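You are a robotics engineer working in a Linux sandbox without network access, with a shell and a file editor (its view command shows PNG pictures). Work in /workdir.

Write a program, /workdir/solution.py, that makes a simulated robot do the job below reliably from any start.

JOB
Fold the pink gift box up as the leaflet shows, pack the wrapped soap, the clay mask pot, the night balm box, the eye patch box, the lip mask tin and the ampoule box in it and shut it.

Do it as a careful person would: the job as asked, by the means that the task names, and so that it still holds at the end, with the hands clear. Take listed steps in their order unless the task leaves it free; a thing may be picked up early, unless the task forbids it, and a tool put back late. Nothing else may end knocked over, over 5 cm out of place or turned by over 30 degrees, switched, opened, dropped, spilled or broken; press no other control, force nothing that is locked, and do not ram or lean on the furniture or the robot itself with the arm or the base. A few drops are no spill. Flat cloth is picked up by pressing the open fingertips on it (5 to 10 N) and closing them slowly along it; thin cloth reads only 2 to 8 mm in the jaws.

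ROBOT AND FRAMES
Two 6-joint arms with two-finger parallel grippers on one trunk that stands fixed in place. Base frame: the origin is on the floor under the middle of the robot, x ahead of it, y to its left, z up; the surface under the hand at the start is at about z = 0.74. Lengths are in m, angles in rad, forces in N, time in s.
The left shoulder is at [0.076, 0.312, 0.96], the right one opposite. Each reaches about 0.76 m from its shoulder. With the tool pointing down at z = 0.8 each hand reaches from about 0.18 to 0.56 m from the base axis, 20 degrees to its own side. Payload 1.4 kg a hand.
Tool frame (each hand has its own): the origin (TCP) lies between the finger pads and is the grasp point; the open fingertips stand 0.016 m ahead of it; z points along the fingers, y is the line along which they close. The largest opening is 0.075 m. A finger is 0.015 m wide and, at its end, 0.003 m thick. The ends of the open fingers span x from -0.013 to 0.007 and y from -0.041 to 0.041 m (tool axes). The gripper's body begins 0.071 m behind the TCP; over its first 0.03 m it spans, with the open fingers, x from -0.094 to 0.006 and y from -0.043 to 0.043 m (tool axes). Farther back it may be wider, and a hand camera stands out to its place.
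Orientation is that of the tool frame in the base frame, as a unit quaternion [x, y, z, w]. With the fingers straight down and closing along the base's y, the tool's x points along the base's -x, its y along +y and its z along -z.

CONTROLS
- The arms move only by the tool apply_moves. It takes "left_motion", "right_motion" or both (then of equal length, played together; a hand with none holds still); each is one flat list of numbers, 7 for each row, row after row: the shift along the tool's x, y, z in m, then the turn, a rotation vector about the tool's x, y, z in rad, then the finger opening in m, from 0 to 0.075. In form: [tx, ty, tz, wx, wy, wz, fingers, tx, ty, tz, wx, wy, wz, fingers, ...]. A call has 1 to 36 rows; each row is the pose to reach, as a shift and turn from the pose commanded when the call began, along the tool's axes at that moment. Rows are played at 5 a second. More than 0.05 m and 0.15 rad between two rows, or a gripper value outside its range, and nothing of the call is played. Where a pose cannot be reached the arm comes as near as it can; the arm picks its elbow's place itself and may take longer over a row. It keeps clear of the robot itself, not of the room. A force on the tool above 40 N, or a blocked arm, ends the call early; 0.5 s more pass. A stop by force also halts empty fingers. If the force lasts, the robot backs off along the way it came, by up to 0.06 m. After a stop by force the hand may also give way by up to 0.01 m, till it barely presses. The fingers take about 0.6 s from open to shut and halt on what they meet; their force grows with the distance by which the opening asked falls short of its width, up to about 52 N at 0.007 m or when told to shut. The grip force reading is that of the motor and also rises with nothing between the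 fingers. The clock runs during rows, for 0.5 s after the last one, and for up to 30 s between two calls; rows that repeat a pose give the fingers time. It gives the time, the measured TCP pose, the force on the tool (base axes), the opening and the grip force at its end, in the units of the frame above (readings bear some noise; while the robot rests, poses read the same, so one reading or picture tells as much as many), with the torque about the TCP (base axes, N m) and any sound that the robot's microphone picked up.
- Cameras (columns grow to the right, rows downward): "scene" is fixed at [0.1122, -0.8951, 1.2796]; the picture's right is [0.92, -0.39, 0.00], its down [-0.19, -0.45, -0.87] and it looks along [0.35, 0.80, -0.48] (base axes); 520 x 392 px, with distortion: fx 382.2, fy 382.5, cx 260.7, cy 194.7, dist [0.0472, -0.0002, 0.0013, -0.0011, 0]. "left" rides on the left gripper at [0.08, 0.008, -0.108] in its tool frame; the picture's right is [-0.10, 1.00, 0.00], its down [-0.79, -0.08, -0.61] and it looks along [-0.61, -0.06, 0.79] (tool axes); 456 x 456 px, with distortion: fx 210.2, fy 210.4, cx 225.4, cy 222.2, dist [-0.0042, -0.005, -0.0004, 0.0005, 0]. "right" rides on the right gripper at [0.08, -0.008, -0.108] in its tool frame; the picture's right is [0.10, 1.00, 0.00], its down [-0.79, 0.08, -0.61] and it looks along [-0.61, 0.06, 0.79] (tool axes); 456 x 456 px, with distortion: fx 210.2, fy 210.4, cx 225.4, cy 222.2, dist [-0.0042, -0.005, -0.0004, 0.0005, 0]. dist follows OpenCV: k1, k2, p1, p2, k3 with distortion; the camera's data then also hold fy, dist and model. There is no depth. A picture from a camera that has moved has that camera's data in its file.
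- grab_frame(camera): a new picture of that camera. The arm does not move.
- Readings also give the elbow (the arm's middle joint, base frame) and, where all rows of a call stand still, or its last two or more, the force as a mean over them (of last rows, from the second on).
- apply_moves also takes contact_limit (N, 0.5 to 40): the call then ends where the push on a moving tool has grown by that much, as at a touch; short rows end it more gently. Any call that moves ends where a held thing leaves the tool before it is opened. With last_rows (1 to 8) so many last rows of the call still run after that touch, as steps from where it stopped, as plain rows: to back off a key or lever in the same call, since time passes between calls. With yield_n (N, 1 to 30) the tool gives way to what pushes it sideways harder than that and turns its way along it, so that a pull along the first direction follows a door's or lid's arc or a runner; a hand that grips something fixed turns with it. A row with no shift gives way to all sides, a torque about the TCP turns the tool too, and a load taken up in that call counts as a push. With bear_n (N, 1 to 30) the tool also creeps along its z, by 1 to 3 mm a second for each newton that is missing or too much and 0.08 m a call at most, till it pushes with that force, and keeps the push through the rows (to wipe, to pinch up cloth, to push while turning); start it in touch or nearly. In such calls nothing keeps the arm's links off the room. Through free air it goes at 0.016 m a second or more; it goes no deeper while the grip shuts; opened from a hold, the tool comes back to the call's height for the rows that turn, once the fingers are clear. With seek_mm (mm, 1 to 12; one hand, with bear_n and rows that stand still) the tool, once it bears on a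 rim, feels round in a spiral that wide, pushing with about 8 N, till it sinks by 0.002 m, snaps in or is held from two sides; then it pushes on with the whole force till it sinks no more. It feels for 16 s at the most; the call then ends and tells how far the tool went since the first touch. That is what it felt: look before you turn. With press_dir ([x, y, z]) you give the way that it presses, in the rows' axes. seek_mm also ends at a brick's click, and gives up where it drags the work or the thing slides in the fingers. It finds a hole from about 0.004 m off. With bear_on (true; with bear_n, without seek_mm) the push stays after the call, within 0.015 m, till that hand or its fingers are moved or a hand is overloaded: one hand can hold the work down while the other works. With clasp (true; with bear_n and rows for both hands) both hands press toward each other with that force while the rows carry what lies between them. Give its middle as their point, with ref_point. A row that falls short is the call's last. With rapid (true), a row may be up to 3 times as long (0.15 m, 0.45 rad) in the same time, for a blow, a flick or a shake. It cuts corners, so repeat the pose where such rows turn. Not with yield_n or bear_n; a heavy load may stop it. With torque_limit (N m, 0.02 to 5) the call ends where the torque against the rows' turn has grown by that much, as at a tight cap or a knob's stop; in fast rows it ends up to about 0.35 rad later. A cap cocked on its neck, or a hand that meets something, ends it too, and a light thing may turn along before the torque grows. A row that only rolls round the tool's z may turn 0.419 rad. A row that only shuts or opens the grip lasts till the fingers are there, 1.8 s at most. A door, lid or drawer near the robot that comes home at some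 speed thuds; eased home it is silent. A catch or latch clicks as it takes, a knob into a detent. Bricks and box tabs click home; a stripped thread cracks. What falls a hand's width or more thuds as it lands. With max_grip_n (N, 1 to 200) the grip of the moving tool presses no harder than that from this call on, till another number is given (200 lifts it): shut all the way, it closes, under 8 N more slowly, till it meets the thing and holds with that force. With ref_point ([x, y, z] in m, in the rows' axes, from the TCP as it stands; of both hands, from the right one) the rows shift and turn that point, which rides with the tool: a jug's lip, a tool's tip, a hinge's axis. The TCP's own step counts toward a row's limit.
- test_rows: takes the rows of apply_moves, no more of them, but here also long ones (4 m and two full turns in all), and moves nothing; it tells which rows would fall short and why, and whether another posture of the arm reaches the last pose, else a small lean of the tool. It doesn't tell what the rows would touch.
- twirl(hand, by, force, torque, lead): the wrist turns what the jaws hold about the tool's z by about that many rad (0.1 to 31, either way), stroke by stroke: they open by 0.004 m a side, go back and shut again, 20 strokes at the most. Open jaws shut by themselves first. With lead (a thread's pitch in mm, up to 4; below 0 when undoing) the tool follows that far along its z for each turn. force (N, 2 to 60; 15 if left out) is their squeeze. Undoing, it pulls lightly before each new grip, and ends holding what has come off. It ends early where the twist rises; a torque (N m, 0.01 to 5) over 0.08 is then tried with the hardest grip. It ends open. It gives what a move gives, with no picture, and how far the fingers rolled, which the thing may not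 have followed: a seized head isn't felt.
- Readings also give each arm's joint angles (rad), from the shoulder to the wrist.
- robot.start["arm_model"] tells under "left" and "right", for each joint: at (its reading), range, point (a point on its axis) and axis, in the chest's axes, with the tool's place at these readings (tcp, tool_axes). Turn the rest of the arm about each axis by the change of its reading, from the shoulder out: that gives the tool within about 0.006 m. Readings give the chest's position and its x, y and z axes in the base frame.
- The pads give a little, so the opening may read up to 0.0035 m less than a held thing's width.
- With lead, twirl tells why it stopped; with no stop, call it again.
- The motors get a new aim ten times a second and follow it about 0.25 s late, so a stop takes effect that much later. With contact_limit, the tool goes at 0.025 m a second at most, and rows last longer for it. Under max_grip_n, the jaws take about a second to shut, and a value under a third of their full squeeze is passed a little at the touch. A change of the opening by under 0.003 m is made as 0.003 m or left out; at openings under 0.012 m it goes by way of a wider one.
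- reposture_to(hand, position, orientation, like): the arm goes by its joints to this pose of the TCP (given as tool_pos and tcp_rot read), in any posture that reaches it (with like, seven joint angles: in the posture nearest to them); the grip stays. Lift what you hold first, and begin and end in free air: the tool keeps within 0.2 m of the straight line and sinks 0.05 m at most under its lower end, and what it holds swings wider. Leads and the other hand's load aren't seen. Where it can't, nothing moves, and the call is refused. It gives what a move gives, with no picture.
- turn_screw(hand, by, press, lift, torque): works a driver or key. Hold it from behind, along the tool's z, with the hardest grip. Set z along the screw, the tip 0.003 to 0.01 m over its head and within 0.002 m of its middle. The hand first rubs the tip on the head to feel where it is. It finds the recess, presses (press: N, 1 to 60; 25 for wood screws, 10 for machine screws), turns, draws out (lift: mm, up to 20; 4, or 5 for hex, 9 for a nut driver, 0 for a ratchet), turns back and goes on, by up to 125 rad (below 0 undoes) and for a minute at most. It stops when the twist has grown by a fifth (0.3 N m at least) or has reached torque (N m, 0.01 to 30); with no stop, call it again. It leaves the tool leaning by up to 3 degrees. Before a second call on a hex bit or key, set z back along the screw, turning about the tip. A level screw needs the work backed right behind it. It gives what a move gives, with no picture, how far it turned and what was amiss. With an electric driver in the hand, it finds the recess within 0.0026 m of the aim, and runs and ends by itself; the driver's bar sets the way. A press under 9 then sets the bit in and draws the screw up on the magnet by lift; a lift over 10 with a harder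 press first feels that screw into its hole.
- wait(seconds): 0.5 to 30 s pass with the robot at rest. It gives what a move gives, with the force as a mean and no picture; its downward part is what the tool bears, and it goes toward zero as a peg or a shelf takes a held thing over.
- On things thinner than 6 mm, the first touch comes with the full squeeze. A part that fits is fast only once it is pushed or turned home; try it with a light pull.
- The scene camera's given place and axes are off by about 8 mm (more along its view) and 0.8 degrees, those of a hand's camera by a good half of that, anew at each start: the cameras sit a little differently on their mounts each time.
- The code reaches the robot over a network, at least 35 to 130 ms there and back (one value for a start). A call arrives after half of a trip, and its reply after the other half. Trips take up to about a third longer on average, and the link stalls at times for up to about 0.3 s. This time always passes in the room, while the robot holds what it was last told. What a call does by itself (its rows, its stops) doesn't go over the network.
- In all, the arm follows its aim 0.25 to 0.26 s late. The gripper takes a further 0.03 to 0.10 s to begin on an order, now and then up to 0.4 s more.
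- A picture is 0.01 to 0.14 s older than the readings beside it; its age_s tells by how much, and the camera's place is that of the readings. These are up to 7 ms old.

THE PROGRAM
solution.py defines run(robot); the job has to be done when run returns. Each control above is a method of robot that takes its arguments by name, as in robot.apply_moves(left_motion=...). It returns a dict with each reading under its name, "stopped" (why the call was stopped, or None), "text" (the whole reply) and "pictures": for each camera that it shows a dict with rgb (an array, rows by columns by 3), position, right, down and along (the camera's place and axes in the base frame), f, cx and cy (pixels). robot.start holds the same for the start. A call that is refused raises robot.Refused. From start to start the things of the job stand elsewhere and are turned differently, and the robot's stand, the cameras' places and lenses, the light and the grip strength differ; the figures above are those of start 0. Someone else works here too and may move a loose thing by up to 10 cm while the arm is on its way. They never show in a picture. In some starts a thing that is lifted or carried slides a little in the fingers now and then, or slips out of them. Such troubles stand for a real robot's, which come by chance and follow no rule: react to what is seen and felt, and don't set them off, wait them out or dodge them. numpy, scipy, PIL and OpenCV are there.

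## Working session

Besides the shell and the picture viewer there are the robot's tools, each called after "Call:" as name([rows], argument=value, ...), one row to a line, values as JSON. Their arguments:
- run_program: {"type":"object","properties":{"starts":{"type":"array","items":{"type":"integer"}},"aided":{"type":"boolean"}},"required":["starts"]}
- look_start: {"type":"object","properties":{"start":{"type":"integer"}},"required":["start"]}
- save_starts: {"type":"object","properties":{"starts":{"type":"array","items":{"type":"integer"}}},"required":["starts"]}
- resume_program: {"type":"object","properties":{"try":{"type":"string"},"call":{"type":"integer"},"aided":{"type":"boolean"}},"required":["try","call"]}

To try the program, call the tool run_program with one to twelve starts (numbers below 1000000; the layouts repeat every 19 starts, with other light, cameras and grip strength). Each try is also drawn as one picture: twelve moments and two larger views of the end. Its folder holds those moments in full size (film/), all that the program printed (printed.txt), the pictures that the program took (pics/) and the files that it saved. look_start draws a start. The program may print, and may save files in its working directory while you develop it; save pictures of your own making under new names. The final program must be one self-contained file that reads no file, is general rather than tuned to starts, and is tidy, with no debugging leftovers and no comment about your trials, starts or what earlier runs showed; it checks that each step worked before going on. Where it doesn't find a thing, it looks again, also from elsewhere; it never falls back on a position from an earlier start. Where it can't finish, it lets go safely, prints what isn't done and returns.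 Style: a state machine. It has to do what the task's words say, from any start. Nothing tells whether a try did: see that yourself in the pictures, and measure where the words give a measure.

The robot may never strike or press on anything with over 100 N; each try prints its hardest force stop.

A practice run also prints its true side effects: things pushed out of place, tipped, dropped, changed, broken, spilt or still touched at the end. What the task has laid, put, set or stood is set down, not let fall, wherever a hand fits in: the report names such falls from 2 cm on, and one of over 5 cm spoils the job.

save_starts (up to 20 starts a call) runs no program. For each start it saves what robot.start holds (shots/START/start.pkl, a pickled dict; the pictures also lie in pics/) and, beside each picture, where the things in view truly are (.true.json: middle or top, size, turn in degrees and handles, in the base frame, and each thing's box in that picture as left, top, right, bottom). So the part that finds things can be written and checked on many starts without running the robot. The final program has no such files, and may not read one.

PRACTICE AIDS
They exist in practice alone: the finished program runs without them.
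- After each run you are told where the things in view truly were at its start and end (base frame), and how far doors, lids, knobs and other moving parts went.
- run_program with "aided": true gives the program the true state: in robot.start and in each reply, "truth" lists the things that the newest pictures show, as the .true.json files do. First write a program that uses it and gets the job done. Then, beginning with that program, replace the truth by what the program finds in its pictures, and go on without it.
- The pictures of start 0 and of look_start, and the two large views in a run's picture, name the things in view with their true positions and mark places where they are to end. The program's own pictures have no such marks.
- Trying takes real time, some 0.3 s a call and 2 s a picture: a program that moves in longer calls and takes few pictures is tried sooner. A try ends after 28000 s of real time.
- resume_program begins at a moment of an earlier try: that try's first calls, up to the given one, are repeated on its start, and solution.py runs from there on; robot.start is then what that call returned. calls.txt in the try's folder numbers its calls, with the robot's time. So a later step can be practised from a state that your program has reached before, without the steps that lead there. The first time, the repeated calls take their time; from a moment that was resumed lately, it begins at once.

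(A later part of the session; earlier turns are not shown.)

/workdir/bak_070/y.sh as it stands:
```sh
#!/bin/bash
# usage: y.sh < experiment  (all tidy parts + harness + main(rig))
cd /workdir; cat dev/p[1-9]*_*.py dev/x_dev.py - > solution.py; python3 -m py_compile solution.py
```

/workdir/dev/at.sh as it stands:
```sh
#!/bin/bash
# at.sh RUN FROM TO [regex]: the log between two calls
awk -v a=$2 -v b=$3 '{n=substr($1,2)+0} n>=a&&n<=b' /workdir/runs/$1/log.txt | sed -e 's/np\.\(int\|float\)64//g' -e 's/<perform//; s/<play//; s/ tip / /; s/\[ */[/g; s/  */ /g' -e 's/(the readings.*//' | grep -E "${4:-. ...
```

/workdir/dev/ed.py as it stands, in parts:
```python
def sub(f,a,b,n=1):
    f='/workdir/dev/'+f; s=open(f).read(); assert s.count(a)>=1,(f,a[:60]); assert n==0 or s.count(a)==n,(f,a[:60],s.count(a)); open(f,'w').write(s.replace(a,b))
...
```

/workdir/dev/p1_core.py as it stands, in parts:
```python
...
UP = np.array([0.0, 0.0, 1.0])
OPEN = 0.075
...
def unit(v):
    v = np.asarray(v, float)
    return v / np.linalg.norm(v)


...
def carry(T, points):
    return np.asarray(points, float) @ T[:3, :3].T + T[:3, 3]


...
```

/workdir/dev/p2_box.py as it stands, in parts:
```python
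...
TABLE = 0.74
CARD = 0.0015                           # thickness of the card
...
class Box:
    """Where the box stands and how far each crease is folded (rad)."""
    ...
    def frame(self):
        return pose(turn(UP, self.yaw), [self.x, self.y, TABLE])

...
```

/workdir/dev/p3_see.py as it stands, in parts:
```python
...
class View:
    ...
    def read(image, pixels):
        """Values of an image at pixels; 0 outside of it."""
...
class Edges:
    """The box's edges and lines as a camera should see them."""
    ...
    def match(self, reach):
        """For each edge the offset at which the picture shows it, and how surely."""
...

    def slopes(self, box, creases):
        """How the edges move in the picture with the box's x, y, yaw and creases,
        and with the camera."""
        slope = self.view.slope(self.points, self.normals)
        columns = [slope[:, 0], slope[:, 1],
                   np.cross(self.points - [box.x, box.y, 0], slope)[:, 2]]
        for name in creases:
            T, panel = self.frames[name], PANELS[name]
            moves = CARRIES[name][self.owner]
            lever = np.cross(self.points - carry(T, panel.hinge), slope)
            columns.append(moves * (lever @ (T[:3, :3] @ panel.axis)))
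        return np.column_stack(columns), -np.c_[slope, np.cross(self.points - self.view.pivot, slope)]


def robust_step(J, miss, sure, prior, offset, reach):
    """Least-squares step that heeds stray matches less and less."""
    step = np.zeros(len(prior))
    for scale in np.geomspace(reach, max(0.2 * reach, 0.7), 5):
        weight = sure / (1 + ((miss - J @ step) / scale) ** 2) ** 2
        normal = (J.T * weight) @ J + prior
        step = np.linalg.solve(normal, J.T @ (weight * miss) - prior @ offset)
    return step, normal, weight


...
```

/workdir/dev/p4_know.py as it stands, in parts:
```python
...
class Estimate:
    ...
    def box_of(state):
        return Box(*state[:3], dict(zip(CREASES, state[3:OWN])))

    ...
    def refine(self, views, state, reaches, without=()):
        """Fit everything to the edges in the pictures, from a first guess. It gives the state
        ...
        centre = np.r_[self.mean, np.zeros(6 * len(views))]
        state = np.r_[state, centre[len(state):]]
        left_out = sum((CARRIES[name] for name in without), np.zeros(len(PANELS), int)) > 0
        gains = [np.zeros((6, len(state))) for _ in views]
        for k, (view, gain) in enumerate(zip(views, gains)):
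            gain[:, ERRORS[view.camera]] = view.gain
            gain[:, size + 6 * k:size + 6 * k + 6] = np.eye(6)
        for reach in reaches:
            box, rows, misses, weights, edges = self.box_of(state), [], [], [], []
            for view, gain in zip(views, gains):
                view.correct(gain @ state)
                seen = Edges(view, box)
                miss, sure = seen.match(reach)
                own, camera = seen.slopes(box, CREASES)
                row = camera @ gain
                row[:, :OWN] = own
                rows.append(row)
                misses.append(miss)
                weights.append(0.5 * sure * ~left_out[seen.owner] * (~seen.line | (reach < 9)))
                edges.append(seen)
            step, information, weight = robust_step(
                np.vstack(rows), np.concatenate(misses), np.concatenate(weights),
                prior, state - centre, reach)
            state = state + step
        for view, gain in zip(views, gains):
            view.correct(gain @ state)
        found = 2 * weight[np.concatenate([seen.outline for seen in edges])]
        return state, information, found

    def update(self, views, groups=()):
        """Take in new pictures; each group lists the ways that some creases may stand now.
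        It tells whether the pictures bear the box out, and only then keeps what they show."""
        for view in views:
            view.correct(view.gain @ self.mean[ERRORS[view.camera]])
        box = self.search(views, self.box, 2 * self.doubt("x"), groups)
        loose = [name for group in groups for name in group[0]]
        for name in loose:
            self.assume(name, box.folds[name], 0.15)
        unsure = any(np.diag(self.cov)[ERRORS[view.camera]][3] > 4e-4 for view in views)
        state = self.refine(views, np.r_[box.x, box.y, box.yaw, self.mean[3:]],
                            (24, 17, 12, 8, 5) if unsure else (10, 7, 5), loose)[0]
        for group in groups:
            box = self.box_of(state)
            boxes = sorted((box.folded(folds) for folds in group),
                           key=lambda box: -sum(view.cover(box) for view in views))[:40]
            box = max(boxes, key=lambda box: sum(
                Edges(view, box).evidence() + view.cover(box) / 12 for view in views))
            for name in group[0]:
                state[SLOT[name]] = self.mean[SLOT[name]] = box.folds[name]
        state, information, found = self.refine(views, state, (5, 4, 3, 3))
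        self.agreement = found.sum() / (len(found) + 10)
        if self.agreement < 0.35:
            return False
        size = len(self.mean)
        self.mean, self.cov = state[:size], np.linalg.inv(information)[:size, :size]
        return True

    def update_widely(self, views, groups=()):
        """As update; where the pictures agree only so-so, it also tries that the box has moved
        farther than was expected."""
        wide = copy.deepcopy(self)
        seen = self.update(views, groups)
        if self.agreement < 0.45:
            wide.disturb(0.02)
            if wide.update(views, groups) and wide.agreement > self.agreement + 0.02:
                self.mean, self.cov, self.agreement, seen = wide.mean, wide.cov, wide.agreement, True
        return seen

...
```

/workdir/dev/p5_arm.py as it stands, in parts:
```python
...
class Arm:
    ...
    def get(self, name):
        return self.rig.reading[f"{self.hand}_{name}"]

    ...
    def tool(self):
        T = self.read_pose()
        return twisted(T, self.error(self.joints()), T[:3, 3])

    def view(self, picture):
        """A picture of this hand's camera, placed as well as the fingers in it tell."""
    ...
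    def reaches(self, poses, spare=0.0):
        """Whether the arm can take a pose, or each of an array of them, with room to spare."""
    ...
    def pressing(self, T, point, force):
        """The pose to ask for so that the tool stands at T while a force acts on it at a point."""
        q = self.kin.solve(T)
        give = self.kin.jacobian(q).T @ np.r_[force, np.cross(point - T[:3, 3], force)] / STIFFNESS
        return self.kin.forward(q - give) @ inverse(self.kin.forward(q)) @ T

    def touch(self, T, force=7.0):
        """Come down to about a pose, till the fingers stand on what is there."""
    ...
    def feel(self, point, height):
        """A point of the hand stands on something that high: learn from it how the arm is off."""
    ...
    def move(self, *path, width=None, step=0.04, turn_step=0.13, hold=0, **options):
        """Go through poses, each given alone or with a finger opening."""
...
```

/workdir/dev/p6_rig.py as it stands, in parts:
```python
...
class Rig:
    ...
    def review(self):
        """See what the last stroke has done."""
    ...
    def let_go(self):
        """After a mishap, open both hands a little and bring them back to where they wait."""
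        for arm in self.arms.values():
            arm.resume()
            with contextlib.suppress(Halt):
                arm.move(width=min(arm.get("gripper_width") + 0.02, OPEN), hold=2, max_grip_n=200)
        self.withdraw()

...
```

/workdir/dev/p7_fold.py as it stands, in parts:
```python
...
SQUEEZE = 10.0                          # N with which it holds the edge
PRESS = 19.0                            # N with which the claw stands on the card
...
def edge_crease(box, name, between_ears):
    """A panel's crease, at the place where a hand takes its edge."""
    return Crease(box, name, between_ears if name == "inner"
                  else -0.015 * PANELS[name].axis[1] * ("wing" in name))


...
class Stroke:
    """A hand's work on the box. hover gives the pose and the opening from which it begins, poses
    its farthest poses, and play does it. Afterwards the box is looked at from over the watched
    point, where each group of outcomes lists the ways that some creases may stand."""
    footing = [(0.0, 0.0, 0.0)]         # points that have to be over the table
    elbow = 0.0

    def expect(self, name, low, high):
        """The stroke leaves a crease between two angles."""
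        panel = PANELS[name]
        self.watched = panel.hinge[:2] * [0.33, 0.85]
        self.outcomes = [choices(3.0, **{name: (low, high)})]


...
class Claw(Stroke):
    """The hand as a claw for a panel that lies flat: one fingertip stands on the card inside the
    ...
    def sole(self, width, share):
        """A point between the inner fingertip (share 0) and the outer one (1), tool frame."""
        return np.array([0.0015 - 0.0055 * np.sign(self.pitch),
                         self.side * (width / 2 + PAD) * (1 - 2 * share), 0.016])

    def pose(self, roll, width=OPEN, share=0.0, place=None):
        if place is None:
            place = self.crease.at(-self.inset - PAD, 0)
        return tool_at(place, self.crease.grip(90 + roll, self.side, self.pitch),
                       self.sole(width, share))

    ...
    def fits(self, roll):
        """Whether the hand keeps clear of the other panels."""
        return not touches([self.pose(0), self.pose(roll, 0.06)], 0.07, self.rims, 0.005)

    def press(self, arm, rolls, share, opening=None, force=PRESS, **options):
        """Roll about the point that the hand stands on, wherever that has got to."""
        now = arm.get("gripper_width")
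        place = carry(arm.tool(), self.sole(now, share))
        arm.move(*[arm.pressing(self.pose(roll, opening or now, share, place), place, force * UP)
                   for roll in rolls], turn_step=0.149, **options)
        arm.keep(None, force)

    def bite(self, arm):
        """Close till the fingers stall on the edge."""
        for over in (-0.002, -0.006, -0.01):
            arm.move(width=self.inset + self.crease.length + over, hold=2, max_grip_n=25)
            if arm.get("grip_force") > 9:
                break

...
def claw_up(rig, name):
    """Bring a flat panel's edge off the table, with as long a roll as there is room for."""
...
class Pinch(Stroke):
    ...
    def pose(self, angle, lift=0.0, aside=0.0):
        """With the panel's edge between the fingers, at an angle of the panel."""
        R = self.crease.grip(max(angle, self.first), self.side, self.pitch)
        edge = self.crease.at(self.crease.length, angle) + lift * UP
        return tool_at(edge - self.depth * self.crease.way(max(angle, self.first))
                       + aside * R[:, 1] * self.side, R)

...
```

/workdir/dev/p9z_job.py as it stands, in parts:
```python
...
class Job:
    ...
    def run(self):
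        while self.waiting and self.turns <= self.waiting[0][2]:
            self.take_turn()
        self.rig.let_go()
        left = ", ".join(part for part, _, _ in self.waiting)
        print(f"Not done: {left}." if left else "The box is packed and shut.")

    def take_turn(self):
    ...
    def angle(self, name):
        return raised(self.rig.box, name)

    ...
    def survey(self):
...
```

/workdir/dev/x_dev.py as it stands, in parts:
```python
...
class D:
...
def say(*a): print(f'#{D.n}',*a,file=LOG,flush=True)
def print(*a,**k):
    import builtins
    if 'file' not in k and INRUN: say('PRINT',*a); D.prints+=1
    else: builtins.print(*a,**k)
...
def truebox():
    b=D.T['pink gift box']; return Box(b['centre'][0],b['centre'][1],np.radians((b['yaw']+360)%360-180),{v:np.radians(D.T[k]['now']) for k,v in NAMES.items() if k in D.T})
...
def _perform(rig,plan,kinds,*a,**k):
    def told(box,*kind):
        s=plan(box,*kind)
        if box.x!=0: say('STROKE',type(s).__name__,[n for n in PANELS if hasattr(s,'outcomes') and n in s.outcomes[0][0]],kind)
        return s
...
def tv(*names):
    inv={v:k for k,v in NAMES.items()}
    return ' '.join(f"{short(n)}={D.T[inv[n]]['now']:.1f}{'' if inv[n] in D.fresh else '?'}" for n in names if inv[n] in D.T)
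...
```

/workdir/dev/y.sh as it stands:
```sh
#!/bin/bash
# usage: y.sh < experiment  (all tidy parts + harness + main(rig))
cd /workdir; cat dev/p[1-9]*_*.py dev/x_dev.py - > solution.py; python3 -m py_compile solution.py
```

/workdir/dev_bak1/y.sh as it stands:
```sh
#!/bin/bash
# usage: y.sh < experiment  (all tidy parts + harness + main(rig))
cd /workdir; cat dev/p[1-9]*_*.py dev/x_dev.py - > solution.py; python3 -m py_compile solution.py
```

```bash
cd /workdir; cat > /tmp/ed1.py <<'EOF'
exec(open('/workdir/dev/ed.py').read())
f='p3_see.py'
sub(f,'''    def slopes(self, box, creases):''','''    def shown(self):
        """For each edge, how surely the picture shows it within a millimetre or so."""
        miss, sure = self.match(4)
        scale = self.view.focal[0] / np.linalg.norm(self.points - self.view.pose[:3, 3], axis=1)
        return (sure * (2 - self.outline) * (np.abs(miss) < 1 + 0.001 * scale))[~self.line]

    def slopes(self, box, creases):''')
sub(f,"    return step, normal, weight\n","    return step, normal, weight\n")
f='p4_know.py'
sub(f,"""        with each view's own error, its information, and each view's matches.\"\"\"""","""        with each view's own error, and its information.\"\"\"""")
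sub(f,"box, rows, misses, weights, edges = self.box_of(state), [], [], [], []","box, rows, misses, weights = self.box_of(state), [], [], []")
sub(f,"                edges.append(seen)\n","")
sub(f,"step, information, weight = robust_step(","step, information, _ = robust_step(")
sub(f,"""        found = 2 * weight[np.concatenate([seen.outline for seen in edges])]
        return state, information, found""","        return state, information")
sub(f,"""        state, information, found = self.refine(views, state, (5, 4, 3, 3))
        self.agreement = found.sum() / (len(found) + 10)
        if self.agreement < 0.35:""","""        state, information = self.refine(views, state, (5, 4, 3, 3))
        shown = np.concatenate([Edges(view, self.box_of(state)).shown() for view in views])
        self.agreement = shown.sum() / (len(shown) + 10)
        if self.agreement < 0.52:""")
sub(f,"if self.agreement < 0.45:","if self.agreement < 0.67:")
sub(f,"self.agreement + 0.02","self.agreement + 0.03")
f='p7_fold.py'
sub(f,"""    elbow = 0.0

    def expect""","""    elbow = 0.0
    watched, outcomes = (0.0, 0.0), ()

    def expect""")
f='p9z_job.py'
sub(f,"""            self.rig.let_go()
        self.turns += 1""","""            self.rig.let_go()
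            if self.rig.room and not self.rig.unseen:
                self.rig.unseen = self.rig.right, Stroke()
        self.turns += 1""")
sub('x_dev.py',"hasattr(s,'outcomes') and","s.outcomes and")
EOF
python3 /tmp/ed1.py; W=170 dev/at.sh 074_start0 462 860 'STROKE|LOOK|bite|SLIDE' | awk '!(/STROKE/ && $0==p) {print} {p=$0}' | sed -e 's/near=.*inner=[0-9]*//; s/near [0-9].*inner [0-9/?]*//; s/[nf][fb]e[= ][0-9/?]* *//g; s/(near=|far=)[0-9]* //g' | head -70
```

```text
#462 LOOK good True 0.56 at 0.423 -0.161 2 err [0.7 0.5 -0.4]  fw 3/0? 0.8s
#462 STROKE Claw ['near wing'] (1, -8, 40, 1.15)
#465 STROKE Claw ['near wing'] (1, -8, 40, 1.15)
#472 bite r [319 -384 0] err [14 5 5] w 65.8 g 12 F [0 0 20] [422 -159 0 y2 t0]  nw=1 
#480 LOOK good True 0.55 at 0.417 -0.160 1 err [1.6 -0.1 -1. ]  fw 3/0 
#480 STROKE Claw ['near wing'] (1, -8, 40, 1.15)
#483 STROKE Claw ['near wing'] (1, -8, 40, 1.15)
#491 bite r [311 -382 0] err [15 5 4] w 67.3 g 18 F [0 -2 20] [415 -158 0 y2 t0]  nw=1 
#498 LOOK good True 0.55 at 0.409 -0.159 0 err [1.5 0.2 -0.5]  fw 3/0 0.
#498 STROKE Claw ['near wing'] (1, 8, 40, 1.15)
#501 STROKE Claw ['near wing'] (1, 8, 40, 1.15)
#508 bite r [298 -371 0] err [11 15 8] w 65.0 g 12 F [2 0 17] [406 -158 0 y1 t0]  
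#515 LOOK good True 0.60 at 0.399 -0.159 -0 err [1.1 -0.6 -0.4]  fw 3/0 
#515 SLIDE by 60 0 -14 haul
#526 LOOK good True 0.50 at 0.460 -0.156 -14 err [0.7 2.1 -0.8]  fw 3/0? 0
#526 STROKE Claw ['near wing'] (1, 8, 40, 1.15)
#529 STROKE Claw ['near wing'] (1, 8, 40, 1.15)
#536 bite r [301 -337 0] err [14 14 8] w 66.8 g 15 F [0 1 24] [459 -156 0 y-13 t0]  nw=1 
#543 LOOK good True 0.54 at 0.445 -0.155 -14 err [1.4 -1.2 -1. ]  fw 3/0 
#543 SLIDE by 30 0 0 haul
#553 LOOK good True 0.59 at 0.477 -0.159 -16 err [0.8 -2.7 -0.7]  fw 3/0? 0
#553 STROKE Claw ['near wing'] (1, 8, 40, 1.15)
#556 STROKE Claw ['near wing'] (1, 8, 40, 1.15)
#562 bite r [311 -333 -1] err [16 13 8] w 65.8 g 6 F [2 0 19] [476 -155 0 y-15 t0]  
#563 bite r [311 -333 0] err [16 13 9] w 62.4 g 13 F [0 1 22] [476 -155 0 y-15 t0]  nw=1 
#570 LOOK good True 0.58 at 0.469 -0.156 -16 err [0.3 -1.6 -1. ]  nw 3/1 fw 3/0 fb
#570 SLIDE by 0 45 0 haul
#580 LOOK good True 0.57 at 0.476 -0.115 -17 err [1.7 -2.1 -0.8]  nw 3/1? fw 3/0? fbe
#580 STROKE Claw ['near wing'] (1, 8, 40, 1.15)
#583 STROKE Claw ['near wing'] (1, 8, 40, 1.15)
#590 bite r [307 -286 -1] err [16 15 9] w 66.8 g 11 F [-1 1 21] [475 -111 0 y-16 t0]  
#597 LOOK good True 0.59 at 0.456 -0.110 -17 err [1.6 -1.8 -0.6]  nw 3/0 fw 4/1 fb
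#597 SLIDE by -30 0 14 haul
#607 LOOK good True 0.52 at 0.429 -0.119 -5 err [1.2 -1.9 -0.4]  fw 4/1? 0.
#607 STROKE Claw ['near wing'] (1, -8, 40, 1.15)
#610 STROKE Claw ['near wing'] (1, -8, 40, 1.15)
#617 bite r [298 -327 1] err [12 7 3] w 65.0 g 5 F [2 -1 17] [428 -116 0 y-5 t0]  
#618 bite r [298 -328 1] err [12 6 4] w 60.6 g 3 F [2 0 18] [428 -116 0 y-5 t0]  
#619 bite r [299 -328 1] err [13 6 4] w 55.9 g 2 F [0 0 20] [428 -116 0 y-5 t0]  
#626 LOOK good True 0.58 at 0.419 -0.117 -6 err [0.4 0.1 -0.7]  fw 4/1 
#626 SLIDE by 30 45 0 haul
#637 LOOK good True 0.52 at 0.454 -0.075 -6 err [0.9 -0.7 -0.3]  fw 4/1? 0.
#637 STROKE Claw ['near wing'] (1, 8, 40, 1.15)
#640 STROKE Claw ['near wing'] (1, 8, 40, 1.15)
#646 bite r [320 -274 0] err [15 17 10] w 66.3 g 9 F [-1 0 20] [452 -72 0 y-6 t0]  
#653 LOOK good True 0.56 at 0.442 -0.072 -6 err [1.5 -1.4 -1.1]  nw 4/1 fw 4/1 fbe
#653 SLIDE by 0 -45 0 haul
#664 LOOK good True 0.56 at 0.445 -0.118 -7 err [0.9 -1.8 -0.5]  nw 3/1? fw 4/1? 
#664 STROKE Claw ['near wing'] (1, 8, 40, 1.15)
#667 STROKE Claw ['near wing'] (1, 8, 40, 1.15)
#674 bite r [311 -316 0] err [14 16 9] w 66.0 g 10 F [1 0 17] [444 -115 0 y-6 t0]  nw=1 
#681 LOOK good True 0.56 at 0.435 -0.116 -7 err [0.9 -1.8 -0.9]  fw 4/0 
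#681 SLIDE by 30 0 0 haul
#693 LOOK good True 0.49 at 0.465 -0.111 -8 err [1.9 2.5 -0.9]  fw 4/0? 0.
#693 STROKE Claw ['near wing'] (1, 8, 31, 1.05)
#696 STROKE Claw ['near wing'] (1, 8, 31, 1.05)
#702 bite r [323 -308 0] err [15 15 9] w 66.0 g 12 F [0 1 19] [462 -111 0 y-7 t0]  
#709 LOOK good True 0.57 at 0.455 -0.113 -9 err [0.9 -1. -0.5]  fw 4/0 0
#709 SLIDE by 0 45 0 haul
#719 LOOK good True 0.54 at 0.460 -0.069 -9 err [1.5 -1.6 -0.9]  fw 4/0? 0.
#719 STROKE Claw ['near wing'] (1, 8, 40, 1.15)
#722 STROKE Claw ['near wing'] (1, 8, 40, 1.15)
#727 bite r [318 -263 0] err [16 17 9] w 66.8 g 14 F [-1 2 21] [458 -65 0 y-8 t0]  
#734 LOOK good True 0.58 at 0.439 -0.064 -8 err [1.5 -0.6 -0.4]  nw 4/1 fw 4/1 fbe
#734 SLIDE by 30 0 0 haul
#744 LOOK good True 0.54 at 0.471 -0.065 -10 err [1. -0.8 -0.6]  nw 3/1? fw 4/1? 
#744 STROKE Claw ['near wing'] (1, 8, 40, 1.15)
#747 STROKE Claw ['near wing'] (1, 8, 40, 1.15)
#753 bite r [325 -256 -1] err [16 17 9] w 66.3 g 13 F [-2 0 23] [469 -62 0 y-9 t0]  nw=1 
#760 LOOK good True 0.57 at 0.458 -0.062 -10 err [0.9 -1.2 -0.9]  nw 6/3 fw 4/0 fb
```

```bash
cd /workdir; f(){ W=130 dev/at.sh $1 $2 $3 | sed -e 's/near=.*inner=[0-9]*//; s/near [0-9].*inner [0-9/?]*//; s/[nf][fb]e[= ][0-9/?]* *//g; s/(near=|far=)[0-9]* //g' | grep -v -E 'travel|rise|fly|STROKE'; }; f 074_start0 529 541; echo; f 074_start0 583 595;  echo; grep -n "STROKE Claw \['near wing" runs/074_start4/log.txt | tail -1 | cut -c1-100; f 074_start4 468 482
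```

```text
#529 GLANCE good True 0.56 at 0.460 -0.159 -14 err [0.7 -1.5 -1. ]  fw 3/0
#530 touch r [299 -336 14] err [-6 0 1] w 74.9 g 0 F [0 0 2] [460 -156 0 y-13 t0]  nw=1 
#531 settle<touch r [302 -335 12] err [-3 1 -1] w 74.9 g 0 F [-2 0 2] [460 -156 0 y-13 t0]  nw=1 fbe
#532 settle<touch r [306 -336 13] err [1 0 0] w 74.9 g 0 F [-2 0 2] [460 -156 0 y-13 t0]  nw=1 
#533 touch r [304 -335 4] err [-1 0 1] w 74.9 g 0 F [0 0 4] [460 -156 0 y-13 t0]  nw=1 
#534 touch r [304 -335 3] err [-1 1 3] w 74.9 g 0 F [-2 -1 11] [460 -156 0 y-13 t0]  nw=1 
#535 press r [301 -337 1] err [14 14 10] w 74.9 g 0 F [2 1 13] [460 -156 0 y-13 t0]  nw=1 
#536 bite r [301 -337 0] err [14 14 8] w 66.8 g 15 F [0 1 24] [459 -156 0 y-13 t0]  nw=1 
#537 press r [298 -336 1] err [16 17 10] w 65.8 g 10 F [-1 0 27] [459 -156 0 y-13 t0]  nw=9 
#538 press r [317 -339 16] err [-10 20 27] w 43.4 g 0 F [7 -4 23] [456 -156 0 y-14 t0]  
#539 press r [302 -334 30] err [-10 11 17] w 74.1 g 0 F [6 -4 10] [449 -153 0 y-13 t0]  
#540 play r [281 -332 81] err [-8 0 -1] w 74.6 g 0 F [3 0 0] [444 -152 0 y-13 t0] near=89 far=91 top=90 
#540 TURN lid_tabs 4 t=843

#583 GLANCE good True 0.57 at 0.476 -0.116 -17 err [1.2 -2.8 -1. ]  nw 3/1 f
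#584 touch r [305 -284 13] err [-7 -1 0] w 74.6 g 0 F [1 0 1] [475 -111 0 y-16 t0]  
#585 settle<touch r [310 -284 12] err [-2 -1 0] w 74.6 g 0 F [-3 0 2] [475 -111 0 y-16 t0] 
#586 settle<touch r [312 -284 13] err [0 0 0] w 74.6 g 0 F [-3 0 1] [475 -111 0 y-16 t0]  n
#587 touch r [310 -283 4] err [-2 0 2] w 74.6 g 0 F [-2 0 6] [475 -111 0 y-16 t0]  f
#588 touch r [310 -283 3] err [-2 0 3] w 74.4 g 0 F [-5 -3 15] [475 -111 0 y-16 t0]  
#589 press r [306 -285 0] err [14 16 9] w 74.6 g 0 F [0 0 19] [475 -111 0 y-16 t0]  
#590 bite r [307 -286 -1] err [16 15 9] w 66.8 g 11 F [-1 1 21] [475 -111 0 y-16 t0]  
#591 press r [305 -286 1] err [17 17 10] w 66.3 g 10 F [-1 3 24] [475 -111 0 y-16 t0]  nw=9
#592 press r [324 -290 16] err [-7 21 28] w 43.9 g 0 F [8 -3 21] [473 -111 0 y-16 t0]  
#593 press r [310 -285 31] err [-9 11 17] w 74.4 g 0 F [7 -2 11] [465 -108 0 y-16 t0]  
#594 play r [289 -279 82] err [-8 2 1] w 74.9 g 0 F [2 -2 -1] [455 -106 0 y-16 t0]  
#594 TURN lid_tabs 6 t=931

478:#468 STROKE Claw ['near wing'] (1, 8, 31, 1.05)
#468 GLANCE good True 0.57 at 0.424 -0.193 -1 err [-3.2 -3.7 0.3]  fw 3/1? n
#469 touch r [313 -400 14] err [-1 -1 1] w 74.8 g 0 F [0 0 3] [427 -187 0 y-1 t0]  
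#470 settle<touch r [313 -400 12] err [-1 0 -1] w 74.8 g 0 F [-4 3 2] [427 -187 0 y-1 t0]  
#471 touch r [313 -399 3] err [0 0 -1] w 74.8 g 0 F [0 0 4] [427 -187 0 y-1 t0]  
#472 touch r [313 -399 2] err [0 0 1] w 74.8 g 0 F [-3 -2 8] [427 -187 0 y-1 t0]  
#473 touch r [313 -399 1] err [0 1 2] w 74.6 g 0 F [-5 -1 13] [427 -187 0 y-1 t0]  
#474 press r [312 -400 0] err [12 14 10] w 74.8 g 0 F [-2 -3 21] [427 -187 0 y-1 t0]  
#475 bite r [315 -401 -1] err [14 14 10] w 66.4 g 13 F [-2 0 19] [426 -187 0 y-1 t0]  
#476 press r [315 -400 3] err [15 16 11] w 66.0 g 11 F [0 -2 23] [426 -187 0 y-1 t0]  nw=9 
#477 press r [323 -401 17] err [-18 16 24] w 51.0 g 0 F [-4 2 12] [427 -187 0 y0 t0]  nw=22
#478 press r [311 -401 26] err [-9 7 13] w 74.6 g 0 F [6 -2 13] [427 -187 0 y0 t0]  nw=22 n
#479 play r [298 -400 81] err [-5 1 -1] w 75.0 g 0 F [3 -2 -2] [427 -187 0 y0 t0]  nw=22 nb
#479 TURN lid_tabs 1 t=809
```

```bash
cd /workdir; cat > /tmp/e.py <<'EOF'
MAXT=330
def play(self, arm):
        last = max(r for r in range(self.roll, 49)
                   if r == self.roll or self.fits(r) and arm.reaches(self.pose(r, 0.06)))
        inward = unit((arm.kin.base - self.crease.point) * [1, 1, 0])
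        roll = (-1.0 if self.flat else 1.7) + inward @ self.crease.out      # the arm gives way
        def tell(tag):
            T=arm.tool(); w=arm.get('gripper_width'); down=T[:3,2]; B=truebox(); c=edge_crease(Box(*carry(B.frame(),[0,-0.002,0])[:2],B.yaw),D.name,0)
            pt=lambda p:'%.1f,%.1f'%(1000*(p-c.point)@c.out,1000*(p[2]-TABLE)); F=np.array(arm.get('force'))
            say('CL',tag,'roll %.1f'%math.degrees(math.atan2(down @ self.crease.out, -down[2])),'in',pt(carry(T,self.sole(w,0))),'out',pt(carry(T,self.sole(w,1))),f"w {w*1000:.1f} g {arm.get('grip_force'):.0f} F {F@c.out:.0f},{F@c.axis:.0f},{F[2]:.0f}",tv(D.name,*(['top'] if D.name=='inner' else [])))
        arm.touch(self.pose(roll))
        arm.trim = np.zeros(3)
        self.press(arm, [roll], 0.4 * self.flat); tell('down')
        arm.feel(self.sole(OPEN, 0), TABLE + CARD)
        self.bite(arm); tell('bite')
        with contextlib.suppress(Slip):
            self.press(arm, [roll + 6], 0, width=self.crease.length - 0.002, max_grip_n=SQUEEZE); tell('%.0f'%(roll+6))
            now = arm.get("gripper_width"); place = carry(arm.tool(), self.sole(now, 0))
            for r in np.linspace(roll + 6, last, 7)[1:]:
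                arm.move(arm.pressing(self.pose(r, now, 0, place), place, PRESS * UP),turn_step=0.149); tell('%.0f'%r)
                if arm.get('grip_force')<3: break
        down = arm.tool()[:3, 2]
        roll = math.degrees(math.atan2(down @ self.crease.out, -down[2]))
        arm.width = arm.get("gripper_width")
        self.press(arm, [roll], 0, OPEN, 8, width=OPEN, max_grip_n=200)
        arm.trim, place = np.zeros(3), carry(arm.tool(), self.sole(OPEN, 0))
        arm.move(self.pose(roll, place=place + 0.012 * UP), self.pose(0, place=place + 0.08 * UP),
                 step=0.02)
Claw.play=play
def main(job):
    rig=job.rig; job.survey()
    for name in ('near wing','near','inner'):
        D.name=name
        for k in range(2):
            try:
                claw_up(rig,name); rig.review()
            except Trouble as e: print(e); rig.let_go()
            if job.angle(name)>11: break
EOF
dev/y.sh < /tmp/e.py
```

```text
(no output)
```

Call:
run_program(starts=[0,3,5,6,7], aided=true)

```text
start 0: the program ran to its end; ended at 140 s after 125 calls; force stops 0; side effects: none; picture: runs/076_start0/film.png
truly, at the start (base frame, m): pink gift box middle [0.423, -0.202, 0.741], turned -176.0 degrees; wrapped soap middle [0.517, 0.177, 0.755], turned -103.0 degrees; pink gift box inside top [0.423, -0.203, 0.742], turned -176.0 degrees; clay mask pot middle [0.505, 0.088, 0.755], turned -86.0 degrees; night balm box middle [0.585, 0.077, 0.755], turned -104.0 degrees; eye patch box middle [0.438, 0.188, 0.754], turned -94.0 degrees; lip mask tin middle [0.426, 0.099, 0.753], turned -107.0 degrees; ampoule box middle [0.597, 0.166, 0.753], turned -95.0 degrees; pink gift box right front ear middle [0.294, -0.11, 0.741], turned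 to -0.0 degrees (shut 90.0, open 0.0); pink gift box inner wall middle [0.411, -0.045, 0.741], turned to -0.0 degrees (shut 90.0, open 0.0); pink gift box wall top middle [0.414, -0.073, 0.741], turned to -0.0 degrees (shut 90.0, open 0.0); pink gift box front wall middle [0.416, -0.101, 0.741], turned to -0.0 degrees (shut 90.0, open 0.0); pink gift box right side middle [0.301, -0.211, 0.741], turned to 0.0 degrees (shut 90.0, open 0.0); pink gift box right back ear middle [0.309, -0.31, 0.741], turned to 0.0 degrees (shut 90.0, open 0.0); pink gift box left front ear middle [0.537, -0.092, 0.741], turned to -0.0 degrees (shut 90.0, open 0.0); pink gift box back wall middle [0.43, -0.302, 0.741], turned to -0.0 degrees (shut 90.0, open 0.0)
truly, at the end (base frame, m): pink gift box middle [0.425, -0.198, 0.741], turned -175.0 degrees; wrapped soap middle [0.517, 0.177, 0.755], turned -103.0 degrees; pink gift box inside top [0.425, -0.199, 0.742], turned -175.0 degrees; clay mask pot middle [0.505, 0.088, 0.755], turned -86.0 degrees; night balm box middle [0.585, 0.077, 0.755], turned -104.0 degrees; eye patch box middle [0.438, 0.188, 0.754], turned -94.0 degrees; lip mask tin middle [0.426, 0.099, 0.753], turned -107.0 degrees; ampoule box middle [0.597, 0.166, 0.753], turned -95.0 degrees; pink gift box front wall middle [0.417, -0.098, 0.741], turned to -0.0 degrees (shut 90.0, open 0.0); pink gift box wall top middle [0.414, -0.069, 0.741], turned to 1.3 degrees (shut 90.0, open 0.0); pink gift box inner wall middle [0.412, -0.042, 0.742], turned to 0.6 degrees (shut 90.0, open 0.0); pink gift box left front ear middle [0.538, -0.087, 0.741], turned to 0.1 degrees (shut 90.0, open 0.0); pink gift box right front ear middle [0.296, -0.107, 0.748], turned to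 0.0 degrees (shut 90.0, open 0.0); pink gift box left side middle [0.546, -0.188, 0.741], turned to 0.0 degrees (shut 90.0, open 0.0); pink gift box right side middle [0.304, -0.208, 0.748], turned to 14.8 degrees (shut 90.0, open 0.0); pink gift box back wall middle [0.433, -0.298, 0.741], turned to -0.0 degrees (shut 90.0, open 0.0)
truly, parts that move: pink gift box right front ear turns from 90 (shut) to 0 (open) degrees: -0 at the start, -0 to -0 on the way, 0 at the end; pink gift box inner wall turns from 90 (shut) to 0 (open) degrees: -0 at the start, -0.3 to 7.4 on the way, 0.6 at the end; pink gift box wall top turns from 90 (shut) to 0 (open) degrees: -0 at the start, -0 to 6.7 on the way, 1.3 at the end; pink gift box front wall turns from 90 (shut) to 0 (open) degrees: -0 at the start, -0.1 to -0 on the way, -0 at the end; pink gift box right side turns from 90 (shut) to 0 (open) degrees: 0 at the start, 0 to 33.1 on the way, 14.8 at the end; pink gift box right back ear turns from 90 (shut) to 0 (open) degrees: 0 at the start, 0 to 0 on the way, 0 at the end; pink gift box left front ear turns from 90 (shut) to 0 (open) degrees: -0 at the start, -0 to 0.1 on the way, 0.1 at the end; pink gift box back wall turns from 90 (shut) to 0 (open) degrees: -0 at the start, -0.1 to -0 on the way, -0 at the end

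start 3: the program ran to its end; ended at 141 s after 129 calls; force stops 0; side effects: none; picture: runs/076_start3/film.png
truly, at the start (base frame, m): pink gift box middle [0.382, -0.294, 0.741], turned -160.0 degrees; wrapped soap middle [0.455, 0.121, 0.755], turned -90.0 degrees; pink gift box inside top [0.382, -0.295, 0.742], turned -160.0 degrees; clay mask pot middle [0.463, 0.031, 0.755], turned -73.0 degrees; night balm box middle [0.542, 0.038, 0.755], turned -91.0 degrees; eye patch box middle [0.375, 0.114, 0.754], turned -81.0 degrees; lip mask tin middle [0.383, 0.025, 0.753], turned -94.0 degrees; ampoule box middle [0.535, 0.128, 0.753], turned -82.0 degrees; pink gift box inner wall middle [0.329, -0.146, 0.741], turned to -0.0 degrees (shut 90.0, open 0.0); pink gift box wall top middle [0.339, -0.172, 0.741], turned to -0.0 degrees (shut 90.0, open 0.0); pink gift box front wall middle [0.348, -0.199, 0.741], turned to -0.0 degrees (shut 90.0, open 0.0); pink gift box right front ear middle [0.233, -0.239, 0.741], turned to -0.0 degrees (shut 90.0, open 0.0); pink gift box right side middle [0.267, -0.335, 0.741], turned to 0.0 degrees (shut 90.0, open 0.0); pink gift box left front ear middle [0.462, -0.157, 0.741], turned to -0.0 degrees (shut 90.0, open 0.0); pink gift box left side middle [0.497, -0.253, 0.741], turned to 0.0 degrees (shut 90.0, open 0.0); pink gift box back wall middle [0.416, -0.389, 0.741], turned to -0.0 degrees (shut 90.0, open 0.0)
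truly, at the end (base frame, m): pink gift box middle [0.373, -0.289, 0.741], turned -161.0 degrees; wrapped soap middle [0.455, 0.121, 0.755], turned -90.0 degrees; pink gift box inside top [0.373, -0.29, 0.742], turned -161.0 degrees; clay mask pot middle [0.463, 0.031, 0.755], turned -73.0 degrees; night balm box middle [0.542, 0.038, 0.755], turned -91.0 degrees; eye patch box middle [0.375, 0.114, 0.754], turned -81.0 degrees; lip mask tin middle [0.383, 0.025, 0.753], turned -94.0 degrees; ampoule box middle [0.535, 0.128, 0.753], turned -82.0 degrees; pink gift box inner wall middle [0.323, -0.141, 0.749], turned to 17.7 degrees (shut 90.0, open 0.0); pink gift box wall top middle [0.332, -0.166, 0.741], turned to 0.8 degrees (shut 90.0, open 0.0); pink gift box front wall middle [0.341, -0.193, 0.741], turned to -0.0 degrees (shut 90.0, open 0.0); pink gift box left front ear middle [0.456, -0.153, 0.741], turned to 0.1 degrees (shut 90.0, open 0.0); pink gift box right front ear middle [0.226, -0.231, 0.746], turned to 0.0 degrees (shut 90.0, open 0.0); pink gift box left side middle [0.489, -0.249, 0.741], turned to 0.0 degrees (shut 90.0, open 0.0); pink gift box right side middle [0.258, -0.327, 0.746], turned to 10.9 degrees (shut 90.0, open 0.0); pink gift box back wall middle [0.405, -0.384, 0.741], turned to -0.0 degrees (shut 90.0, open 0.0)
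truly, parts that move: pink gift box inner wall turns from 90 (shut) to 0 (open) degrees: -0 at the start, -0 to 45.6 on the way, 17.7 at the end; pink gift box wall top turns from 90 (shut) to 0 (open) degrees: -0 at the start, -0 to 13.9 on the way, 0.8 at the end; pink gift box front wall turns from 90 (shut) to 0 (open) degrees: -0 at the start, -0.1 to -0 on the way, -0 at the end; pink gift box right front ear turns from 90 (shut) to 0 (open) degrees: -0 at the start, -0 to -0 on the way, 0 at the end; pink gift box right side turns from 90 (shut) to 0 (open) degrees: 0 at the start, 0 to 32.4 on the way, 10.9 at the end; pink gift box left front ear turns from 90 (shut) to 0 (open) degrees: -0 at the start, -0 to 0.1 on the way, 0.1 at the end; pink gift box left side turns from 90 (shut) to 0 (open) degrees: 0 at the start, 0 to 0 on the way, 0 at the end; pink gift box back wall turns from 90 (shut) to 0 (open) degrees: -0 at the start, -0.1 to -0 on the way, -0 at the end

start 5: the program ran to its end; ended at 147 s after 134 calls; force stops 0; side effects: none; picture: runs/076_start5/film.png
truly, at the start (base frame, m): pink gift box middle [0.446, -0.199, 0.741], turned 176.0 degrees; wrapped soap middle [0.505, 0.244, 0.755], turned -86.0 degrees; pink gift box inside top [0.446, -0.2, 0.742], turned 176.0 degrees; clay mask pot middle [0.52, 0.155, 0.755], turned -69.0 degrees; night balm box middle [0.599, 0.169, 0.755], turned -87.0 degrees; eye patch box middle [0.426, 0.231, 0.754], turned -77.0 degrees; lip mask tin middle [0.441, 0.142, 0.753], turned -90.0 degrees; ampoule box middle [0.584, 0.257, 0.753], turned -78.0 degrees; pink gift box right front ear middle [0.332, -0.089, 0.741], turned to -0.0 degrees (shut 90.0, open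 0.0); pink gift box right side middle [0.324, -0.19, 0.741], turned to 0.0 degrees (shut 90.0, open 0.0); goods tray middle [0.512, 0.2, 0.747], turned -81.0 degrees; pink gift box inner wall middle [0.458, -0.042, 0.741], turned to -0.0 degrees (shut 90.0, open 0.0); pink gift box wall top middle [0.456, -0.07, 0.741], turned to -0.0 degrees (shut 90.0, open 0.0); pink gift box front wall middle [0.453, -0.099, 0.741], turned to -0.0 degrees (shut 90.0, open 0.0); pink gift box right back ear middle [0.317, -0.29, 0.741], turned to 0.0 degrees (shut 90.0, open 0.0); pink gift box back wall middle [0.438, -0.299, 0.741], turned to -0.0 degrees (shut 90.0, open 0.0)
truly, at the end (base frame, m): pink gift box middle [0.442, -0.201, 0.741], turned 175.0 degrees; wrapped soap middle [0.505, 0.244, 0.755], turned -86.0 degrees; pink gift box inside top [0.441, -0.202, 0.742], turned 175.0 degrees; clay mask pot middle [0.52, 0.155, 0.755], turned -69.0 degrees; night balm box middle [0.599, 0.169, 0.755], turned -87.0 degrees; eye patch box middle [0.426, 0.231, 0.754], turned -77.0 degrees; lip mask tin middle [0.441, 0.142, 0.753], turned -90.0 degrees; ampoule box middle [0.584, 0.257, 0.753], turned -78.0 degrees; pink gift box front wall middle [0.45, -0.101, 0.741], turned to -0.0 degrees (shut 90.0, open 0.0); pink gift box wall top middle [0.452, -0.072, 0.741], turned to 0.6 degrees (shut 90.0, open 0.0); pink gift box inner wall middle [0.454, -0.045, 0.745], turned to 8.1 degrees (shut 90.0, open 0.0); pink gift box left front ear middle [0.571, -0.11, 0.741], turned to 0.0 degrees (shut 90.0, open 0.0); pink gift box right front ear middle [0.329, -0.09, 0.748], turned to 0.0 degrees (shut 90.0, open 0.0); pink gift box left side middle [0.563, -0.211, 0.741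], turned to 0.0 degrees (shut 90.0, open 0.0); pink gift box right side middle [0.321, -0.191, 0.748], turned to 15.5 degrees (shut 90.0, open 0.0); pink gift box back wall middle [0.433, -0.301, 0.741], turned to -0.0 degrees (shut 90.0, open 0.0)
truly, parts that move: pink gift box right front ear turns from 90 (shut) to 0 (open) degrees: -0 at the start, -0 to -0 on the way, 0 at the end; pink gift box right side turns from 90 (shut) to 0 (open) degrees: 0 at the start, 0 to 40.5 on the way, 15.5 at the end; pink gift box inner wall turns from 90 (shut) to 0 (open) degrees: -0 at the start, -0 to 28.1 on the way, 8.1 at the end; pink gift box wall top turns from 90 (shut) to 0 (open) degrees: -0 at the start, -0 to 13.7 on the way, 0.6 at the end; pink gift box front wall turns from 90 (shut) to 0 (open) degrees: -0 at the start, -0.1 to -0 on the way, -0 at the end; pink gift box right back ear turns from 90 (shut) to 0 (open) degrees: 0 at the start, 0 to 0 on the way, 0 at the end; pink gift box back wall turns from 90 (shut) to 0 (open) degrees: -0 at the start, -0 to -0 on the way, -0 at the end; pink gift box left side turns from 90 (shut) to 0 (open) degrees: 0 at the start, 0 to 0 on the way, 0 at the end

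start 6: the program ran to its end; ended at 175 s after 160 calls; force stops 0; side effects: none; picture: runs/076_start6/film.png
truly, at the start (base frame, m): pink gift box middle [0.356, -0.243, 0.741], turned -179.0 degrees; wrapped soap middle [0.463, 0.184, 0.755], turned -93.0 degrees; pink gift box inside top [0.356, -0.244, 0.742], turned -179.0 degrees; clay mask pot middle [0.465, 0.095, 0.755], turned -76.0 degrees; night balm box middle [0.545, 0.097, 0.755], turned -94.0 degrees; eye patch box middle [0.383, 0.182, 0.754], turned -84.0 degrees; lip mask tin middle [0.385, 0.092, 0.753], turned -97.0 degrees; ampoule box middle [0.543, 0.187, 0.753], turned -85.0 degrees; pink gift box right front ear middle [0.233, -0.143, 0.741], turned to -0.0 degrees (shut 90.0, open 0.0); pink gift box inner wall middle [0.355, -0.086, 0.741], turned to -0.0 degrees (shut 90.0, open 0.0); pink gift box wall top middle [0.355, -0.114, 0.741], turned to -0.0 degrees (shut 90.0, open 0.0); pink gift box front wall middle [0.355, -0.142, 0.741], turned to -0.0 degrees (shut 90.0, open 0.0); pink gift box right side middle [0.234, -0.244, 0.741], turned to 0.0 degrees (shut 90.0, open 0.0); pink gift box left front ear middle [0.477, -0.14, 0.741], turned to -0.0 degrees (shut 90.0, open 0.0); pink gift box right back ear middle [0.236, -0.344, 0.741], turned to 0.0 degrees (shut 90.0, open 0.0); pink gift box left side middle [0.478, -0.242, 0.741], turned to 0.0 degrees (shut 90.0, open 0.0)
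truly, at the end (base frame, m): pink gift box middle [0.393, -0.266, 0.741], turned -176.0 degrees; wrapped soap middle [0.463, 0.184, 0.755], turned -93.0 degrees; pink gift box inside top [0.393, -0.267, 0.742], turned -176.0 degrees; clay mask pot middle [0.465, 0.095, 0.755], turned -76.0 degrees; night balm box middle [0.545, 0.097, 0.755], turned -94.0 degrees; eye patch box middle [0.383, 0.182, 0.754], turned -84.0 degrees; lip mask tin middle [0.385, 0.092, 0.753], turned -97.0 degrees; ampoule box middle [0.543, 0.187, 0.753], turned -85.0 degrees; pink gift box front wall middle [0.386, -0.165, 0.741], turned to -0.0 degrees (shut 90.0, open 0.0); pink gift box wall top middle [0.384, -0.137, 0.741], turned to 0.6 degrees (shut 90.0, open 0.0); pink gift box inner wall middle [0.382, -0.109, 0.742], turned to 1.0 degrees (shut 90.0, open 0.0); pink gift box left front ear middle [0.508, -0.156, 0.741], turned to 0.0 degrees (shut 90.0, open 0.0); pink gift box right front ear middle [0.265, -0.173, 0.745], turned to 0.0 degrees (shut 90.0, open 0.0); pink gift box left side middle [0.515, -0.257, 0.741], turned to 0.0 degrees (shut 90.0, open 0.0); pink gift box right side middle [0.272, -0.274, 0.746], turned to 9.9 degrees (shut 90.0, open 0.0); pink gift box back wall middle [0.4, -0.366, 0.741], turned to -0.0 degrees (shut 90.0, open 0.0)
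truly, parts that move: pink gift box right front ear turns from 90 (shut) to 0 (open) degrees: -0 at the start, -0 to -0 on the way, 0 at the end; pink gift box inner wall turns from 90 (shut) to 0 (open) degrees: -0 at the start, -0.2 to 16.7 on the way, 1 at the end; pink gift box wall top turns from 90 (shut) to 0 (open) degrees: -0 at the start, -0 to 14.2 on the way, 0.6 at the end; pink gift box front wall turns from 90 (shut) to 0 (open) degrees: -0 at the start, -0.1 to -0 on the way, -0 at the end; pink gift box right side turns from 90 (shut) to 0 (open) degrees: 0 at the start, 0 to 31.3 on the way, 9.9 at the end; pink gift box left front ear turns from 90 (shut) to 0 (open) degrees: -0 at the start, -0 to -0 on the way, 0 at the end; pink gift box right back ear turns from 90 (shut) to 0 (open) degrees: 0 at the start, 0 to 0 on the way, 0 at the end; pink gift box left side turns from 90 (shut) to 0 (open) degrees: 0 at the start, 0 to 0 on the way, 0 at the end

start 7: the program ran to its end; ended at 203 s after 182 calls; force stops 0; side effects: none; picture: runs/076_start7/film.png
truly, at the start (base frame, m): pink gift box middle [0.457, -0.307, 0.741], turned -175.0 degrees; wrapped soap middle [0.512, 0.141, 0.755], turned -94.0 degrees; pink gift box inside top [0.457, -0.308, 0.742], turned -175.0 degrees; clay mask pot middle [0.515, 0.051, 0.755], turned -77.0 degrees; night balm box middle [0.595, 0.053, 0.755], turned -95.0 degrees; eye patch box middle [0.432, 0.139, 0.754], turned -85.0 degrees; lip mask tin middle [0.435, 0.049, 0.753], turned -98.0 degrees; ampoule box middle [0.592, 0.143, 0.753], turned -86.0 degrees; pink gift box right front ear middle [0.328, -0.216, 0.741], turned to -0.0 degrees (shut 90.0, open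 0.0); pink gift box inner wall middle [0.444, -0.15, 0.741], turned to -0.0 degrees (shut 90.0, open 0.0); pink gift box wall top middle [0.447, -0.178, 0.741], turned to -0.0 degrees (shut 90.0, open 0.0); pink gift box front wall middle [0.449, -0.206, 0.741], turned to -0.0 degrees (shut 90.0, open 0.0); pink gift box right side middle [0.336, -0.317, 0.741], turned to 0.0 degrees (shut 90.0, open 0.0); pink gift box right back ear middle [0.344, -0.416, 0.741], turned to 0.0 degrees (shut 90.0, open 0.0); pink gift box left front ear middle [0.57, -0.196, 0.741], turned to -0.0 degrees (shut 90.0, open 0.0); pink gift box back wall middle [0.466, -0.407, 0.741], turned to -0.0 degrees (shut 90.0, open 0.0)
truly, at the end (base frame, m): pink gift box middle [0.423, -0.238, 0.741], turned -171.0 degrees; wrapped soap middle [0.512, 0.141, 0.755], turned -94.0 degrees; pink gift box inside top [0.423, -0.239, 0.742], turned -171.0 degrees; clay mask pot middle [0.515, 0.051, 0.755], turned -77.0 degrees; night balm box middle [0.595, 0.053, 0.755], turned -95.0 degrees; eye patch box middle [0.432, 0.139, 0.754], turned -85.0 degrees; lip mask tin middle [0.435, 0.049, 0.753], turned -98.0 degrees; ampoule box middle [0.592, 0.143, 0.753], turned -86.0 degrees; pink gift box inner wall middle [0.398, -0.084, 0.749], turned to 17.0 degrees (shut 90.0, open 0.0); pink gift box front wall middle [0.407, -0.139, 0.741], turned to -0.2 degrees (shut 90.0, open 0.0); pink gift box wall top middle [0.402, -0.111, 0.741], turned to 1.2 degrees (shut 90.0, open 0.0); pink gift box left front ear middle [0.527, -0.119, 0.741], turned to -0.0 degrees (shut 90.0, open 0.0); pink gift box right front ear middle [0.288, -0.157, 0.75], turned to 0.1 degrees (shut 90.0, open 0.0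); pink gift box left side middle [0.543, -0.219, 0.741], turned to 0.1 degrees (shut 90.0, open 0.0); pink gift box right side middle [0.303, -0.257, 0.75], turned to 19.1 degrees (shut 90.0, open 0.0); pink gift box back wall middle [0.438, -0.337, 0.741], turned to 0.0 degrees (shut 90.0, open 0.0)
truly, parts that move: pink gift box right front ear turns from 90 (shut) to 0 (open) degrees: -0 at the start, -0 to 0.1 on the way, 0.1 at the end; pink gift box inner wall turns from 90 (shut) to 0 (open) degrees: -0 at the start, -0.1 to 40.2 on the way, 17 at the end; pink gift box wall top turns from 90 (shut) to 0 (open) degrees: -0 at the start, -0 to 14.1 on the way, 1.2 at the end; pink gift box front wall turns from 90 (shut) to 0 (open) degrees: -0 at the start, -0.2 to 0.1 on the way, -0.2 at the end; pink gift box right side turns from 90 (shut) to 0 (open) degrees: 0 at the start, 0 to 47.9 on the way, 19.1 at the end; pink gift box right back ear turns from 90 (shut) to 0 (open) degrees: 0 at the start, 0 to 0.1 on the way, 0.1 at the end; pink gift box left front ear turns from 90 (shut) to 0 (open) degrees: -0 at the start, -0 to 0.1 on the way, -0 at the end; pink gift box back wall turns from 90 (shut) to 0 (open) degrees: -0 at the start, -0.1 to -0 on the way, 0 at the end
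```

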